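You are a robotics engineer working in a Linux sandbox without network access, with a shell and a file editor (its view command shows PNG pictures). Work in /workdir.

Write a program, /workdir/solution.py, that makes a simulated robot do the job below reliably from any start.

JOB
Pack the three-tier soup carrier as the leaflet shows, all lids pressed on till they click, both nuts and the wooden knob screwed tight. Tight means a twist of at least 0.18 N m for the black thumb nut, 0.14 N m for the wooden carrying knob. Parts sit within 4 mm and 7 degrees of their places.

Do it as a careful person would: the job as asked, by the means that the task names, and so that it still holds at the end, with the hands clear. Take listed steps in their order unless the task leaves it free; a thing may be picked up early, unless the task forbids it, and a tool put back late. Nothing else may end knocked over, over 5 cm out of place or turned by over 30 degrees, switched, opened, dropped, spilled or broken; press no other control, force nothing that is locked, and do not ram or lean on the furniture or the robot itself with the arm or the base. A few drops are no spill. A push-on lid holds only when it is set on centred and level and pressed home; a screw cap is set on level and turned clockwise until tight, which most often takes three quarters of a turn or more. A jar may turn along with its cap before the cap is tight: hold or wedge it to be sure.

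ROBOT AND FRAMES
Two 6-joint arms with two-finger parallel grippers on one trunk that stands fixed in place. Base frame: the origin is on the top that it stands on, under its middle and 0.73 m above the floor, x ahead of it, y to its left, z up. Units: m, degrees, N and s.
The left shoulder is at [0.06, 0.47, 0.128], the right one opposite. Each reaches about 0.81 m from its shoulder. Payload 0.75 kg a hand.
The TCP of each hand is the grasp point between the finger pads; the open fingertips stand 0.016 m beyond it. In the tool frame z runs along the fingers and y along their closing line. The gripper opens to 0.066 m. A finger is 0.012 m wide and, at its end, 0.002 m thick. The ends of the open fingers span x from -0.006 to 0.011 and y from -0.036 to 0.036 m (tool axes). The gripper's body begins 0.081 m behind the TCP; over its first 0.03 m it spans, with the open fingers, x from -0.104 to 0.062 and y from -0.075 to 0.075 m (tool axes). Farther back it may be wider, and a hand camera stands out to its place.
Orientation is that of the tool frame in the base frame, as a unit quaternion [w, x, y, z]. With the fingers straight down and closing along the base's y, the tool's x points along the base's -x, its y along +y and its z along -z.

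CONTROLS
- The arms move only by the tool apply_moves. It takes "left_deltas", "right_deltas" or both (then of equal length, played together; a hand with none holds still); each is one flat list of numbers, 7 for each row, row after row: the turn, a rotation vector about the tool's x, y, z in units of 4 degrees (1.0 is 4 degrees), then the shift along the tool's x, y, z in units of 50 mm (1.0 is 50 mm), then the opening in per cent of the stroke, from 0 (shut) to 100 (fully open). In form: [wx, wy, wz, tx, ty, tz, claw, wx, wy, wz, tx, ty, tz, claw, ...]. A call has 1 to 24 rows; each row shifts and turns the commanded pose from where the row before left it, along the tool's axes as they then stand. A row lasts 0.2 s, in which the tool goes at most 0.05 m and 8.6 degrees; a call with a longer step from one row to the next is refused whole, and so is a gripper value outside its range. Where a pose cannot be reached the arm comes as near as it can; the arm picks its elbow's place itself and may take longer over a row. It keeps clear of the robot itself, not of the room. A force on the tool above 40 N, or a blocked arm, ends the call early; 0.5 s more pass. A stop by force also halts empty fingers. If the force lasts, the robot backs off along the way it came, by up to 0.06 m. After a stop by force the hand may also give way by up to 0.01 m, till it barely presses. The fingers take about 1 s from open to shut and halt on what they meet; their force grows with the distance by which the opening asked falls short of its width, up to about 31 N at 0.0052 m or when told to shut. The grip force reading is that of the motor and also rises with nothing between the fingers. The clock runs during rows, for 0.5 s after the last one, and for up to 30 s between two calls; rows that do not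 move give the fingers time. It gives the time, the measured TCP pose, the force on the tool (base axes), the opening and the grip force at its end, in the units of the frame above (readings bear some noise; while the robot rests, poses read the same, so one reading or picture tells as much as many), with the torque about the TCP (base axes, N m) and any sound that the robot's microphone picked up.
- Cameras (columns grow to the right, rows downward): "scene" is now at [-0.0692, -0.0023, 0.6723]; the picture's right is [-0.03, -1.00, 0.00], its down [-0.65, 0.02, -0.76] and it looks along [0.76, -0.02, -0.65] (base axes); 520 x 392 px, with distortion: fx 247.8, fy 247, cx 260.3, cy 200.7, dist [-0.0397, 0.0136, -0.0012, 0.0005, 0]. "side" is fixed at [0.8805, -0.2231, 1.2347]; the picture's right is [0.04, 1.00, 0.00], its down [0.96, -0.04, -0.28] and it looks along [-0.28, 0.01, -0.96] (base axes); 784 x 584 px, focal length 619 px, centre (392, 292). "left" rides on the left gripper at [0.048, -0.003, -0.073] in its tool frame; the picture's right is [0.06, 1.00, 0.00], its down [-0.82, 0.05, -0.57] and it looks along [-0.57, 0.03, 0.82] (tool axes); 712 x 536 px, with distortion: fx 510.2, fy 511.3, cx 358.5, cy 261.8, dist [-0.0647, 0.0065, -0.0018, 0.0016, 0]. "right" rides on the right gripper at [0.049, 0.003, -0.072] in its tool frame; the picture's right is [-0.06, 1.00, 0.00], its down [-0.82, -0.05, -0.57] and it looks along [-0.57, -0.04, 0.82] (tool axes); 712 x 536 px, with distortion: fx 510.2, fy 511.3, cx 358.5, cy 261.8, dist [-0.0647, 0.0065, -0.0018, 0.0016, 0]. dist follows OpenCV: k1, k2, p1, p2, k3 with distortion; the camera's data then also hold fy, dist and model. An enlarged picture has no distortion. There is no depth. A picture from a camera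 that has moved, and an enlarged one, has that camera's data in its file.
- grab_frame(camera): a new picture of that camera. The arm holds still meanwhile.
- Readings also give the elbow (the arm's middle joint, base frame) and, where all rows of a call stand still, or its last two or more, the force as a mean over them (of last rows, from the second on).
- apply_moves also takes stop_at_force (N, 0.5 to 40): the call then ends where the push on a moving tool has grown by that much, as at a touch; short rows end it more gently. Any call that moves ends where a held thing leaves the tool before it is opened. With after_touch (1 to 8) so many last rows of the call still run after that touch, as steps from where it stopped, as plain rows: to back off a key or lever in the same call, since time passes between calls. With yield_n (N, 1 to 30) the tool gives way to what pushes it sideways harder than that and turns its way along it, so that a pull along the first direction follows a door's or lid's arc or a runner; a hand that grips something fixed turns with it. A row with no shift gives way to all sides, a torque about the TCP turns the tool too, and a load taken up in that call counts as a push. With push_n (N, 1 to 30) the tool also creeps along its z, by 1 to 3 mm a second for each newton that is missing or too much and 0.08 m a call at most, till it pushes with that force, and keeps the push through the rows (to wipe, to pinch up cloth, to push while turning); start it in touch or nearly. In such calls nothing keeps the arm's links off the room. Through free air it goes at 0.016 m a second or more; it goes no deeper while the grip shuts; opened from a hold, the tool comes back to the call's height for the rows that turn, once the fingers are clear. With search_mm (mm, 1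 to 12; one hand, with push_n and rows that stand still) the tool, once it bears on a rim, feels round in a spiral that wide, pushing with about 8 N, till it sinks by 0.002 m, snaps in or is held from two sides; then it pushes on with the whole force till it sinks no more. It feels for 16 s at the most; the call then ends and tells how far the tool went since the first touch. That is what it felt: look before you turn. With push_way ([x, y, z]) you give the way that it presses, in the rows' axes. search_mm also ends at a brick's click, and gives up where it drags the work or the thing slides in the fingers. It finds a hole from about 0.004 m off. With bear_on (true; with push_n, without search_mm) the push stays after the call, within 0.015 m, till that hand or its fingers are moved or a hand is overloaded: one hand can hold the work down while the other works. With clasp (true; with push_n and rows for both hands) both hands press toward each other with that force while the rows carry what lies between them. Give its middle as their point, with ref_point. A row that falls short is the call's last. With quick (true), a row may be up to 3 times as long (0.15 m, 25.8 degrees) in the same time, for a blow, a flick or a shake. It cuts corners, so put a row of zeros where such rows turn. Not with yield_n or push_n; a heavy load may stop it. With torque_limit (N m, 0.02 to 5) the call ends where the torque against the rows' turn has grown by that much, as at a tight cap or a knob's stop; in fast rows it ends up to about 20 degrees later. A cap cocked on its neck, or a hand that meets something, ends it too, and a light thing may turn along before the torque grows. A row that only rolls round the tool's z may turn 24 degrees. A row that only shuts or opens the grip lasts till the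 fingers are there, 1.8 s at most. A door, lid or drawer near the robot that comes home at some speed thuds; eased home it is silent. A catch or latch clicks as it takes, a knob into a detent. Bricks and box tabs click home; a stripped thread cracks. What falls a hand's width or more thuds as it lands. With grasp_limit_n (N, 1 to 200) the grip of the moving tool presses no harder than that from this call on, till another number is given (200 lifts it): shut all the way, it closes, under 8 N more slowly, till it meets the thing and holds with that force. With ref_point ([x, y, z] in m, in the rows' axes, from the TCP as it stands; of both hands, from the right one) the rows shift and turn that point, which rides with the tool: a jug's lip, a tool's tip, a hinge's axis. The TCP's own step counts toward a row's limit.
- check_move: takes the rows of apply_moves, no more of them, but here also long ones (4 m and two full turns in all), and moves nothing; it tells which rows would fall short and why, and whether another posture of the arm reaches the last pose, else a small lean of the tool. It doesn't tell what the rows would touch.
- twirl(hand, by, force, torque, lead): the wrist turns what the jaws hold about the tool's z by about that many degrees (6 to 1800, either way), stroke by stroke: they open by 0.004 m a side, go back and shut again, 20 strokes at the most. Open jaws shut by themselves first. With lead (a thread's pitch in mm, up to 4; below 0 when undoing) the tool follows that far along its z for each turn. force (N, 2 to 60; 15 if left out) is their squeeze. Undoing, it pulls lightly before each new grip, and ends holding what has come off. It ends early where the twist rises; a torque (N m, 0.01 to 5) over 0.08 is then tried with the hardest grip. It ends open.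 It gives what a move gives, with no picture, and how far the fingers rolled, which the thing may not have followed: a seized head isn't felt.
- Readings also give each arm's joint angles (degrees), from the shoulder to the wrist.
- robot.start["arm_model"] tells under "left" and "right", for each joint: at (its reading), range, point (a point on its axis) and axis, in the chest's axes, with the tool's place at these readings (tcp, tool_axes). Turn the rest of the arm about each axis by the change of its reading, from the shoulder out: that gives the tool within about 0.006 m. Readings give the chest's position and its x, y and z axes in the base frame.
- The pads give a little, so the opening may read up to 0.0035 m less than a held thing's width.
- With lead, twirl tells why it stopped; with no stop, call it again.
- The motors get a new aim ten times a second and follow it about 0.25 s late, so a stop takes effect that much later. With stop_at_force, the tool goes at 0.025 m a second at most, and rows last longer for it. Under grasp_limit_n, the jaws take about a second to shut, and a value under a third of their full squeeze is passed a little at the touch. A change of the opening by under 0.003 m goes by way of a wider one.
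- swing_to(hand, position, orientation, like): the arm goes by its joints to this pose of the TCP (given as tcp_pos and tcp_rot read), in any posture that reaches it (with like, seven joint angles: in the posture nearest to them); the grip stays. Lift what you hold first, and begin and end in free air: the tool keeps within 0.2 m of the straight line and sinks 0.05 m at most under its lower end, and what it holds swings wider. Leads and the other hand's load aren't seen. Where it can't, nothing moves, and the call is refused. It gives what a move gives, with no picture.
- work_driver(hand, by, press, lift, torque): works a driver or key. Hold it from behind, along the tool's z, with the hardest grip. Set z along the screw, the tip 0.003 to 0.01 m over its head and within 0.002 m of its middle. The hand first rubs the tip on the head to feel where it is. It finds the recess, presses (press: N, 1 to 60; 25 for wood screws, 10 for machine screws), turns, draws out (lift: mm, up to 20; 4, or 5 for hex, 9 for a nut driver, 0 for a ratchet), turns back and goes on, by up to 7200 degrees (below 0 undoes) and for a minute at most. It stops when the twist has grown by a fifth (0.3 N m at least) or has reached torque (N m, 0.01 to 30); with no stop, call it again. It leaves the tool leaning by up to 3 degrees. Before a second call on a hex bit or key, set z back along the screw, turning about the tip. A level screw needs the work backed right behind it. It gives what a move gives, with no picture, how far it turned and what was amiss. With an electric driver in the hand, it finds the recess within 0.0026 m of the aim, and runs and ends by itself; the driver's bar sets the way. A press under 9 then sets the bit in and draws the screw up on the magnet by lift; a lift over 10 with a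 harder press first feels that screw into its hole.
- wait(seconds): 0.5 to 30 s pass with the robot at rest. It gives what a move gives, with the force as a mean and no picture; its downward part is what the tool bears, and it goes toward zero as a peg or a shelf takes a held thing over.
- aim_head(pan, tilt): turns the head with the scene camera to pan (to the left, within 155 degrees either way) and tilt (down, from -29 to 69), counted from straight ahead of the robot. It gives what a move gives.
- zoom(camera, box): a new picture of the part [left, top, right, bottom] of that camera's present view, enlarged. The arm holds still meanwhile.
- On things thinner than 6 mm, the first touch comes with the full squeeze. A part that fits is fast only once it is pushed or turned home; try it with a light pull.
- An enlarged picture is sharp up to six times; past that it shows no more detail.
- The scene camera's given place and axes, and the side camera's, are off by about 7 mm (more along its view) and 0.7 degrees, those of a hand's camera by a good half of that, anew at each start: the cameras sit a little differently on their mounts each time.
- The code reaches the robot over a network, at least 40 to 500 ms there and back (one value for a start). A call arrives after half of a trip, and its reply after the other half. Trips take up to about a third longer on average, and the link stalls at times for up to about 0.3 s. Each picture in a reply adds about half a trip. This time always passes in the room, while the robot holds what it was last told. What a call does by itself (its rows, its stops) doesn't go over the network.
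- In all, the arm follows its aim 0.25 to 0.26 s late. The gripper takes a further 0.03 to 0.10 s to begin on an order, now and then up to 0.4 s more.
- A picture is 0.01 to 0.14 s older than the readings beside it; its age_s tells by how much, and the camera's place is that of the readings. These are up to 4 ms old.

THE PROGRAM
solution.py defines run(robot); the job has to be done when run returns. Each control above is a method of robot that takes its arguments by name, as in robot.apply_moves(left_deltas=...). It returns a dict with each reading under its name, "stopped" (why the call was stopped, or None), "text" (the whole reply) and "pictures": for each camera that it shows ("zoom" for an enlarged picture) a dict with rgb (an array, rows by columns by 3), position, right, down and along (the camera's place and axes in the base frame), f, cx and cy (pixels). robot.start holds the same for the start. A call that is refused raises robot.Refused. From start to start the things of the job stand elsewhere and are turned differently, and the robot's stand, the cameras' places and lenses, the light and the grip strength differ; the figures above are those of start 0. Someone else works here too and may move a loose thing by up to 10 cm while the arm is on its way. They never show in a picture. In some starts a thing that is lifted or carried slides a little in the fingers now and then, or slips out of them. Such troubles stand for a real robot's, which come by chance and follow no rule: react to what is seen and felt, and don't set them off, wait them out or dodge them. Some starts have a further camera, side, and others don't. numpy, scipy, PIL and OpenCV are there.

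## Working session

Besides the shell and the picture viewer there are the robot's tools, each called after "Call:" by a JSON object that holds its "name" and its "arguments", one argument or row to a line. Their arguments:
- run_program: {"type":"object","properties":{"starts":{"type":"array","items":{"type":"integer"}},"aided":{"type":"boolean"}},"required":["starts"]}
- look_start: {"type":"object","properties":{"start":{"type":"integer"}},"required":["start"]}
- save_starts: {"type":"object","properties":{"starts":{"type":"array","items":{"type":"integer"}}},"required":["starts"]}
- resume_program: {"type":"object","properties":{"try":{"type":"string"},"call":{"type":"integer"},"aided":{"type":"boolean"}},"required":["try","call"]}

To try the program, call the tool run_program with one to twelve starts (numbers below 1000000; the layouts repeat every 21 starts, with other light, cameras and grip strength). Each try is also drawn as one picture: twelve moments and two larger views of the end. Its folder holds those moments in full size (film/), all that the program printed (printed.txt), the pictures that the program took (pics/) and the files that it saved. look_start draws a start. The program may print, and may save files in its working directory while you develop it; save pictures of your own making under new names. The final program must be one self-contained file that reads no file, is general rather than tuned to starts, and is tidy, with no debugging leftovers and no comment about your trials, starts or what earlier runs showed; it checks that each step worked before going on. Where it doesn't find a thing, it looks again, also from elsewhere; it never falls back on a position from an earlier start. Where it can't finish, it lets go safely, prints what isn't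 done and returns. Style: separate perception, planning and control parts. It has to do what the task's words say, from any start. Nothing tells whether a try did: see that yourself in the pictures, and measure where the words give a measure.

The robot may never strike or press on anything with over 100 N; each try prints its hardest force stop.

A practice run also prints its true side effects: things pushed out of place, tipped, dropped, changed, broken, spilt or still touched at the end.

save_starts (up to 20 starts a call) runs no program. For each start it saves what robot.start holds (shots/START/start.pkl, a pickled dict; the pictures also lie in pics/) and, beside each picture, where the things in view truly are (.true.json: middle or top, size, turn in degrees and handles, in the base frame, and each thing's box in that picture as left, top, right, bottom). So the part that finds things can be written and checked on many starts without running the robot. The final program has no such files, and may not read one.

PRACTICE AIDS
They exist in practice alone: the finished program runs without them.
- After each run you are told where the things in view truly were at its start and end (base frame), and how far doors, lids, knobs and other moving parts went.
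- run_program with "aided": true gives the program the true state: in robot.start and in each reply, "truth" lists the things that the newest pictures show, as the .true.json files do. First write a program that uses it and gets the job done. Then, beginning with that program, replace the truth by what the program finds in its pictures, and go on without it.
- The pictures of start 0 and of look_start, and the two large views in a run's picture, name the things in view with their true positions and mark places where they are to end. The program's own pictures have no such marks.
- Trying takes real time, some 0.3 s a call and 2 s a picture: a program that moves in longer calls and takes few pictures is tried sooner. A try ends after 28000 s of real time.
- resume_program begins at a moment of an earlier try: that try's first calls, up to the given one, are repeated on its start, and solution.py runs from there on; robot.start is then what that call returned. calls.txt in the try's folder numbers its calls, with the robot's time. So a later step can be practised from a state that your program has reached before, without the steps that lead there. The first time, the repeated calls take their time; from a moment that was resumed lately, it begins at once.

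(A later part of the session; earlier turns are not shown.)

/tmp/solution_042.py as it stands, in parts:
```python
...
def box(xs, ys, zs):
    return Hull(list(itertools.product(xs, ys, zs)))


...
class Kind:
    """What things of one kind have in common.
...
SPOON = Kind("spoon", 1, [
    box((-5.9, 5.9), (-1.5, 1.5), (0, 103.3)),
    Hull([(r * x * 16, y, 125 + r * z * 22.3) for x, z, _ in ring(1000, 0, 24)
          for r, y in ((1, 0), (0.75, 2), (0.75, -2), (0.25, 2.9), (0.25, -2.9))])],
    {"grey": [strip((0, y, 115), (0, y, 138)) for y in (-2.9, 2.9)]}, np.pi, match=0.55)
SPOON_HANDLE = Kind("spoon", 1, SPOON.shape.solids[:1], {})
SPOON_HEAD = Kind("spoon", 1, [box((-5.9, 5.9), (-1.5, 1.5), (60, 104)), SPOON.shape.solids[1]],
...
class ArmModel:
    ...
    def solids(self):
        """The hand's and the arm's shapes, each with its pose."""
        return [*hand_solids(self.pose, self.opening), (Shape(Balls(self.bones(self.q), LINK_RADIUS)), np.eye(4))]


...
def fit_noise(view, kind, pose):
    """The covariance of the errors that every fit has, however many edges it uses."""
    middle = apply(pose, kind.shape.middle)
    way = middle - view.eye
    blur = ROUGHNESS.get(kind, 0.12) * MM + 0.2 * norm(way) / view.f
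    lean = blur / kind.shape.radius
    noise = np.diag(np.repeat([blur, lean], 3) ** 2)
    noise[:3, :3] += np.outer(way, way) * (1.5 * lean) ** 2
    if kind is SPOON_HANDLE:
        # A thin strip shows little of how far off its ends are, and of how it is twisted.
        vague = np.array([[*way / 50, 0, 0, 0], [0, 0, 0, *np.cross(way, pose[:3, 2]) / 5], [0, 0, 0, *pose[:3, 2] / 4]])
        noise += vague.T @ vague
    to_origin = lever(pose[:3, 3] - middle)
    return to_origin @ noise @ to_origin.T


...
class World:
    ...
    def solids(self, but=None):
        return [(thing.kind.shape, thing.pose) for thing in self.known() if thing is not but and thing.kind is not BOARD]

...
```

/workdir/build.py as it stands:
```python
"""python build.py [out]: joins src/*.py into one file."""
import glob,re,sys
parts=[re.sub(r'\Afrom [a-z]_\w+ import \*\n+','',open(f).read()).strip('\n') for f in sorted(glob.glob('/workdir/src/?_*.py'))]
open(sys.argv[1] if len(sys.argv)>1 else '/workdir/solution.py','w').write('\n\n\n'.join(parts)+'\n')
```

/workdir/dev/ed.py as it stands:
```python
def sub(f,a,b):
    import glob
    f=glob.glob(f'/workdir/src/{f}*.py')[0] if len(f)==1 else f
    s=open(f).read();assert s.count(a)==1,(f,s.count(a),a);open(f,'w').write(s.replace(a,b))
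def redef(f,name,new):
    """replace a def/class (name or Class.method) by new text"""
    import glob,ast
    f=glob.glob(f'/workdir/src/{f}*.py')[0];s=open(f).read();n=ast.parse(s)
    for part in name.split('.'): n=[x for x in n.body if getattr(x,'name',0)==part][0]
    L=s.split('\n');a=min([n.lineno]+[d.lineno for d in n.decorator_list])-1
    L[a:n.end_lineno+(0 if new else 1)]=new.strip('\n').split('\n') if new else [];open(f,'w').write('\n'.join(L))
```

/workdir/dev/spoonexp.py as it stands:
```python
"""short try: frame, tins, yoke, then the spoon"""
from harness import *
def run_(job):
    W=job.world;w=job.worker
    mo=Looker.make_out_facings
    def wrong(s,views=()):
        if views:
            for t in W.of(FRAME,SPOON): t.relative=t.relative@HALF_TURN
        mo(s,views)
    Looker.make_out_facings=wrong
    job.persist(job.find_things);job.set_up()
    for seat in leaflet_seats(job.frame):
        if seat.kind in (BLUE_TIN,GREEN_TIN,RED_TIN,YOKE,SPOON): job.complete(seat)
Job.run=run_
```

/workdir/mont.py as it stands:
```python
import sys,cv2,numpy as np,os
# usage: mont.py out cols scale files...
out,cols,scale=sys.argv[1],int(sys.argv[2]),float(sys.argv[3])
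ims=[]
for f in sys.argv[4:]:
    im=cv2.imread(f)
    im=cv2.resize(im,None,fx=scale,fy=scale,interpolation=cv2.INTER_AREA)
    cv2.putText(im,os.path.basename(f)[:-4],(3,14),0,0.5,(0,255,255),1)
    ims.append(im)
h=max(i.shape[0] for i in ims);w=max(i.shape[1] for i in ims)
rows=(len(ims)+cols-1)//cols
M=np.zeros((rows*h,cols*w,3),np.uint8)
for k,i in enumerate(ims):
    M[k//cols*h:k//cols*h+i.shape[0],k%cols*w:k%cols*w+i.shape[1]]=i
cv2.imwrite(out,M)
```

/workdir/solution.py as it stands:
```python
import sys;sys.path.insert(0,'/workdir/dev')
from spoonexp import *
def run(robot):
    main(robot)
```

```bash
cd /workdir; python build.py; for s in 10 13 20 4; do echo == $s; grep -E "FACING|STATION" runs/046_start$s/log.txt; awk '/MOVE spoon/{n++} n>=1' runs/046_start$s/log.txt | grep -E "MOVE|gate|UNABLE|SEAT|BAD q0.[0-9]+ v(0.[1-9]|1)|TEXT|off|fingers" | cut -c1-150; done
```

```text
== 10
53 124s FACING frame 21 4.64 yaw -5
53 124s FACING spoon 21 0.37 yaw 90
55 151s FACING spoon 1 0.50 yaw 90
124 306s STATION [406.2 -16.4] -60 max trouble 6.1
367 594s MOVE spoon left pitch 20 at [0.9 1.4 137.7] cost 0.4/8.7 [546.3 180.0 8.9] tilt 2 -> [344.1 -53.9 19.7] rest
374 606s     fingers [4.7]
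397 634s   gate True [-1.1 0.8 -4.7 0.3 0.8 0.4]
408 647s SEAT spoon False [-0.6 -0.7 0.5 -1.3 0.1 177.3]
408 647s MOVE spoon right pitch 0 at [0.0 1.0 132.5] cost 0.9/5.3 [343.6 -54.6 8.2] tilt 1 -> [344.1 -53.9 19.7] SEAT
416 668s     fingers [29.8]
443 701s   gate True [-0.3 -0.7 -3.9 -0.5 -0.1 0.1]
454 714s SEAT spoon False [-0.7 -0.1 0.2 -1.1 2.1 -0.2]
454 714s SEAT spoon True [-0.7 -0.1 0.2 -1.1 2.1 -0.2]
== 13
54 132s FACING frame 21 3.16 yaw -92
54 132s FACING spoon 21 0.36 yaw 90
56 162s FACING spoon 1 0.50 yaw 90
79 237s STATION [394.2 -97.0] -92 max trouble 3.0
300 506s MOVE spoon left pitch 0 at [-2.0 1.4 135.5] cost 0.4/7.0 [497.6 182.0 9.3] tilt 2 -> [496.9 182.0 9.1] rest
306 518s     fingers [4.7]
331 550s   gate True [-0.7 1.2 -4.4 0.3 0.3 0.3]
341 570s MOVE spoon left pitch 30 at [-2.3 1.4 138.0] cost 0.2/3.9 [497.6 181.2 9.1] tilt 1 -> [321.8 -93.9 20.3] SEAT
348 583s     fingers [4.7]
370 607s   gate True [-1.8 1.4 -6.4 1.3 0.4 -0.4]
381 623s SEAT spoon False [-0.0 -0.4 0.1 0.1 0.1 0.6]
381 623s SEAT spoon True [-0.0 -0.4 0.1 0.1 0.1 0.6]
== 20
54 144s FACING frame 21 3.70 yaw -77
54 144s FACING spoon 21 0.32 yaw 89
56 168s FACING spoon 1 0.53 yaw 89
103 291s STATION [412.1 -46.3] -77 max trouble 4.5
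312 588s MOVE spoon left pitch 0 at [-2.0 1.4 135.5] cost 0.7/7.8 [544.7 231.2 9.1] tilt 2 -> [543.9 231.0 9.0] rest
319 602s     fingers [4.7]
352 654s     off [0.4 -0.3 -6.2] dq [0.0 0.1 1.1 -0.0 -0.9 -0.1] q [-27.3 41.7 34.7 2.0 101.7 -114.8] F [4.2 -1.6 3.4]
357 656s   gate True [-0.5 0.4 -6.1 0.3 0.5 0.8]
367 678s MOVE spoon left pitch 30 at [-2.3 1.4 138.0] cost 0.3/4.0 [544.4 230.8 8.4] tilt 0 -> [341.0 -65.3 20.1] SEAT
373 692s     fingers [4.7]
387 712s     see right spoon BAD q0.79 v1.00 s7.2 [22.6 17.7 -32.2 -2.8 4.4 13.0] +6
390 712s     see right spoon BAD q0.79 v1.00 s6.6 [21.5 17.8 -30.3 -2.5 4.7 14.6] +6
402 732s   gate False [2.6 -2.4 4.8 -0.8 -0.8 -1.6]
416 751s     see scene spoon BAD q0.78 v0.73 s5.2 [46.8 -6.6 -60.6 0.4 -0.7 -8.2] +6
417 751s   gate True [0.2 -2.4 -4.3 -0.6 -0.2 0.3]
431 771s SEAT spoon False [0.8 0.1 -0.5 -0.3 0.7 2.7]
431 771s SEAT spoon True [0.8 0.1 -0.5 -0.3 0.7 2.7]
== 4
52 136s FACING frame 21 3.68 yaw -84
52 136s FACING spoon 21 0.34 yaw 90
54 156s FACING spoon 1 0.54 yaw 90
127 324s STATION [376.3 -94.0] -84 max trouble 3.0
359 646s MOVE spoon left pitch 0 at [-2.0 1.4 135.5] cost 0.4/7.2 [490.2 180.5 9.3] tilt 2 -> [489.5 180.6 9.1] rest
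365 658s     fingers [4.9]
394 702s   gate True [-0.7 0.8 -5.4 0.5 0.3 0.6]
404 724s MOVE spoon left pitch 30 at [-2.3 1.4 138.0] cost 0.2/4.3 [490.6 180.1 8.7] tilt 1 -> [305.8 -104.5 20.2] SEAT
410 736s     fingers [4.9]
434 768s   gate True [2.0 -4.0 -4.2 -0.8 -0.3 -0.6]
447 787s SEAT spoon False [0.6 0.9 0.4 -0.1 1.3 2.9]
447 787s SEAT spoon True [0.6 0.9 0.4 -0.1 1.3 2.9]
```

```bash
cd /workdir; awk '$1>=373 && $1<=418' runs/046_start20/log.txt | cut -c1-110; echo; awk '$1>=410 && $1<=440' runs/046_start4/log.txt | cut -c1-110; python mont.py /tmp/m.png 2 0.9 runs/046_start20/ov/{387,417}.jpg runs/046_start4/ov/{427,434}.jpg
```

```text
373 692s     fingers [4.7]
375 694s     see left spoon BAD q0.00 v0.00 s0.0 [0.0 0.0 0.0 0.0 0.0 0.0] +0
376 694s     see scene spoon ok q0.73 v0.96 s3.1 [41.9 15.3 -31.9 1.5 -3.7 17.7] +5
377 694s     see right spoon ok q0.76 v0.72 s1.5 [-10.8 -16.4 5.0 0.4 2.5 -1.6] +2
380 704s     see left spoon BAD q0.00 v0.00 s0.0 [0.0 0.0 0.0 0.0 0.0 0.0] +2
381 704s     see scene spoon ok q0.78 v1.00 s4.2 [32.5 -5.5 -49.2 0.1 3.5 -12.9] +7
382 704s     see right spoon ok q0.72 v1.00 s2.1 [-0.0 7.7 -4.1 -3.1 0.0 1.6] +5
385 712s     see left spoon BAD q0.00 v0.00 s0.0 [0.0 0.0 0.0 0.0 0.0 0.0] +1
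386 712s     see scene spoon ok q0.75 v1.00 s4.6 [30.2 -4.1 -45.6 0.5 5.4 -12.1] +7
387 712s     see right spoon BAD q0.79 v1.00 s7.2 [22.6 17.7 -32.2 -2.8 4.4 13.0] +6
388 712s     see left spoon BAD q0.00 v0.00 s0.0 [0.0 0.0 0.0 0.0 0.0 0.0] +1
389 712s     see scene spoon ok q0.75 v1.00 s4.2 [29.4 -4.4 -46.4 0.7 6.5 -12.2] +7
390 712s     see right spoon BAD q0.79 v1.00 s6.6 [21.5 17.8 -30.3 -2.5 4.7 14.6] +6
393 724s     see left spoon BAD q0.00 v0.00 s0.0 [0.0 0.0 0.0 0.0 0.0 0.0] +1
394 724s     see scene spoon ok q0.75 v1.00 s4.5 [29.7 -4.6 -49.1 1.0 7.2 -11.3] +7
395 724s     see right spoon ok q0.54 v1.00 s1.5 [-0.6 0.7 0.0 0.9 0.2 -19.6] +4 yoke q0.40 v0.77 s5
396 726s     settle 1 [4.2 -0.7 2.5] -> [-0.3 0.2 -0.3]
397 728s     sink 6.2 [0.2 -0.1 -2.4] F [-5.0 10.3 2.0]
398 729s     sink 3.8 [0.2 -0.1 0.0] F [-4.9 10.8 1.4]
399 729s     see left spoon BAD q0.00 v0.00 s0.0 [0.0 0.0 0.0 0.0 0.0 0.0] +1
400 729s     see scene spoon ok q0.80 v0.83 s4.8 [37.6 -5.7 -52.0 0.5 3.7 -13.4] +6
401 729s     see right spoon ok q0.51 v1.00 s2.0 [-3.6 -0.6 -0.2 0.9 1.4 -22.5] +4 yoke q0.41 v0.77 s5
402 732s     sink -3.9 [0.4 -0.5 4.7] F [7.3 -13.9 0.9]
402 732s   gate False [2.6 -2.4 4.8 -0.8 -0.8 -1.6]
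404 737s     see left spoon BAD q0.00 v0.00 s0.0 [0.0 0.0 0.0 0.0 0.0 0.0] +2
405 737s     see scene spoon ok q0.78 v0.93 s4.8 [34.4 -5.0 -54.9 1.1 6.1 -11.8] +7
406 737s     see right spoon ok q0.65 v0.92 s3.4 [-1.3 1.8 -0.4 -0.4 0.9 5.4] +5 yoke q0.47 v0.40 s2
408 744s     see left spoon BAD q0.00 v0.00 s0.0 [0.0 0.0 0.0 0.0 0.0 0.0] +2
409 744s     see scene spoon ok q0.78 v0.96 s5.0 [36.5 -5.3 -55.8 1.0 5.2 -10.7] +7
410 744s     see right spoon ok q0.78 v1.00 s3.3 [-0.7 0.2 0.3 0.2 -0.3 6.7] +4 yoke q0.39 v0.71 s5
412 748s     settle 2 [-0.2 -2.2 6.1] -> [0.3 -0.0 -0.6]
413 750s     sink 5.9 [0.3 -1.1 -4.4] F [-1.3 1.8 1.3]
414 751s     sink 1.6 [0.2 0.1 -1.7] F [-3.3 5.0 0.2]
415 751s     see left spoon BAD q0.00 v0.00 s0.0 [0.0 0.0 0.0 0.0 0.0 0.0] +1
416 751s     see scene spoon BAD q0.78 v0.73 s5.2 [46.8 -6.6 -60.6 0.4 -0.7 -8.2] +6
417 751s     see right spoon ok q0.78 v0.94 s1.2 [-0.1 -3.3 -0.5 -0.9 -0.1 5.6] +4 yoke q0.39 v0.72 s6
417 751s   gate True [0.2 -2.4 -4.3 -0.6 -0.2 0.3]

410 736s     fingers [4.9]
412 739s     see left spoon BAD q0.00 v0.00 s0.0 [0.0 0.0 0.0 0.0 0.0 0.0] +0
413 739s     see scene spoon ok q0.79 v1.00 s1.7 [13.6 4.3 -15.0 -0.2 1.2 15.9] +4
414 739s     see right spoon ok q0.68 v1.00 s1.5 [-5.6 -21.7 5.4 -6.4 2.0 -1.6] +3
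416 746s     see left spoon BAD q0.00 v0.00 s0.0 [0.0 0.0 0.0 0.0 0.0 0.0] +1
417 746s     see scene spoon ok q0.80 v1.00 s4.7 [33.2 -9.2 -52.2 1.2 3.1 -11.5] +6
418 746s     see right spoon ok q0.68 v1.00 s2.2 [1.3 -12.6 8.6 2.7 -0.2 0.8] +5
421 755s     see left spoon BAD q0.00 v0.00 s0.0 [0.0 0.0 0.0 0.0 0.0 0.0] +1
422 755s     see scene spoon ok q0.82 v0.93 s4.6 [34.2 -8.9 -53.0 0.8 2.4 -11.2] +7
423 755s     see right spoon faint q0.48 v1.00 s0.9 [0.6 1.6 -1.3 0.5 -0.3 -5.0] +6 yoke q0.44 v0.43 s3
425 762s     see left spoon BAD q0.00 v0.00 s0.0 [0.0 0.0 0.0 0.0 0.0 0.0] +1
426 762s     see scene spoon ok q0.82 v0.94 s4.6 [33.5 -8.9 -52.6 0.8 2.8 -11.2] +7
427 762s     see right spoon ok q0.79 v1.00 s0.7 [0.0 1.4 0.1 0.9 0.0 1.8] +4 yoke q0.45 v0.82 s5
430 767s     settle 3 [-0.0 1.3 1.5] -> [0.2 0.1 0.9]
431 768s     sink 7.4 [0.2 -0.7 -7.1] F [-3.3 5.5 -0.4]
432 768s     see left spoon BAD q0.00 v0.00 s0.0 [0.0 0.0 0.0 0.0 0.0 0.0] +2
433 768s     see scene spoon ok q0.79 v0.88 s5.0 [47.2 -12.6 -56.6 -0.6 -3.4 -10.1] +7
434 768s     see right spoon ok q0.73 v0.96 s1.5 [-7.2 -5.6 1.0 -0.2 2.8 -5.5] +4 yoke q0.42 v0.82 s5
434 768s   gate True [2.0 -4.0 -4.2 -0.8 -0.3 -0.6]
439 775s     settle 5 [2.1 -4.1 17.8] -> [-0.3 -0.8 0.2]
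439 775s     letgo [-0.3 -0.8 12.2] tilt 0
```

```bash
cd /workdir; python - <<'E'
import cv2,numpy as np
ims=[cv2.imread(f'runs/046_start{s}/ov/{n}.jpg') for s,n in ((20,386),(20,387),(4,426),(4,434))]
ims=[cv2.resize(i,(712,536),interpolation=cv2.INTER_CUBIC) for i in ims]
cv2.imwrite('/tmp/m.png',np.vstack([np.hstack(ims[:2]),np.hstack(ims[2:])]))
E
```

```text
(no output)
```

View /tmp/m.png

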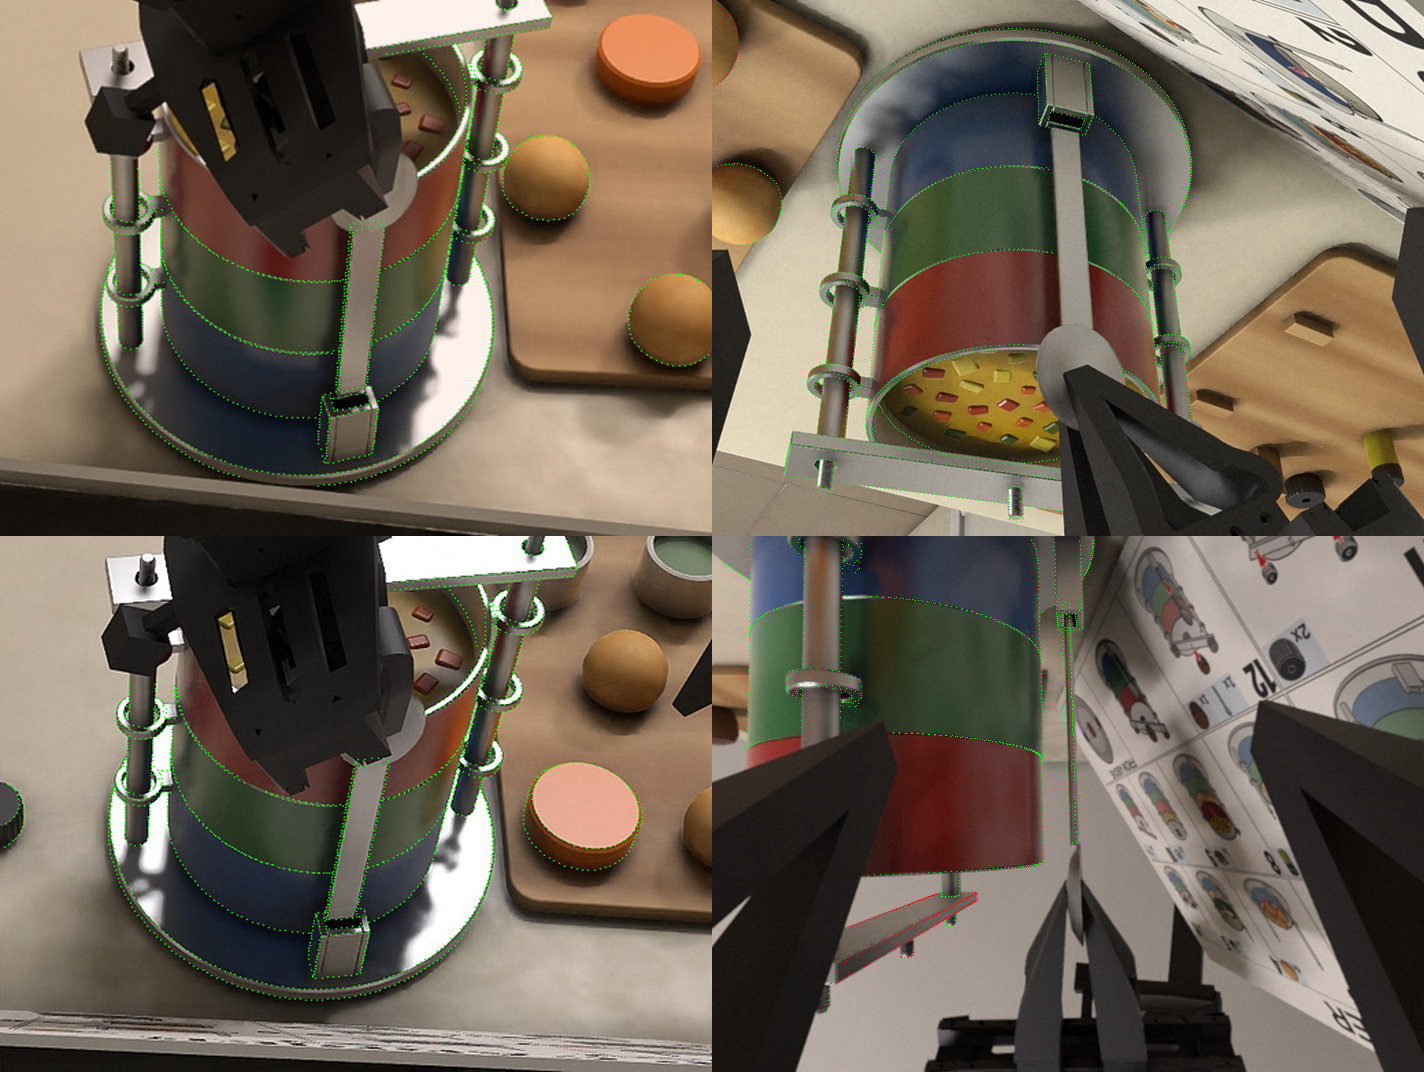

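```bash
cd /workdir; cat > /tmp/e.py <<'E'
from ed import *
sub('c','''SPOON_HANDLE = Kind("spoon", 1, SPOON.shape.solids[:1], {})''','''SPOON_HANDLE = Kind("spoon", 1, [box((-5.7, 5.7), (-1.5, 1.5), (0, 103.3))], {})''')
sub('f','''[*way / 50, 0, 0, 0]''','''[*way / 30, 0, 0, 0]''')
E
./py /tmp/e.py; python build.py; python -m pyflakes solution.py 2>&1 | head; python -c "import solution"; diff dev/solution_042.py solution.py | grep '^>' | awk 'length>132' | head; awk '{ if (length>m) m=length } END {print m, NR}' solution.py; cp solution.py dev/solution_047.py; rm -rf /tmp/src_047; cp -r src /tmp/src_047; rm -rf __pycache__; df -h /workdir | tail -1
```

```text
python3.13: No module named pyflakes
130 3345
/dev/vda        252G  9.8G   72G  12% /
```

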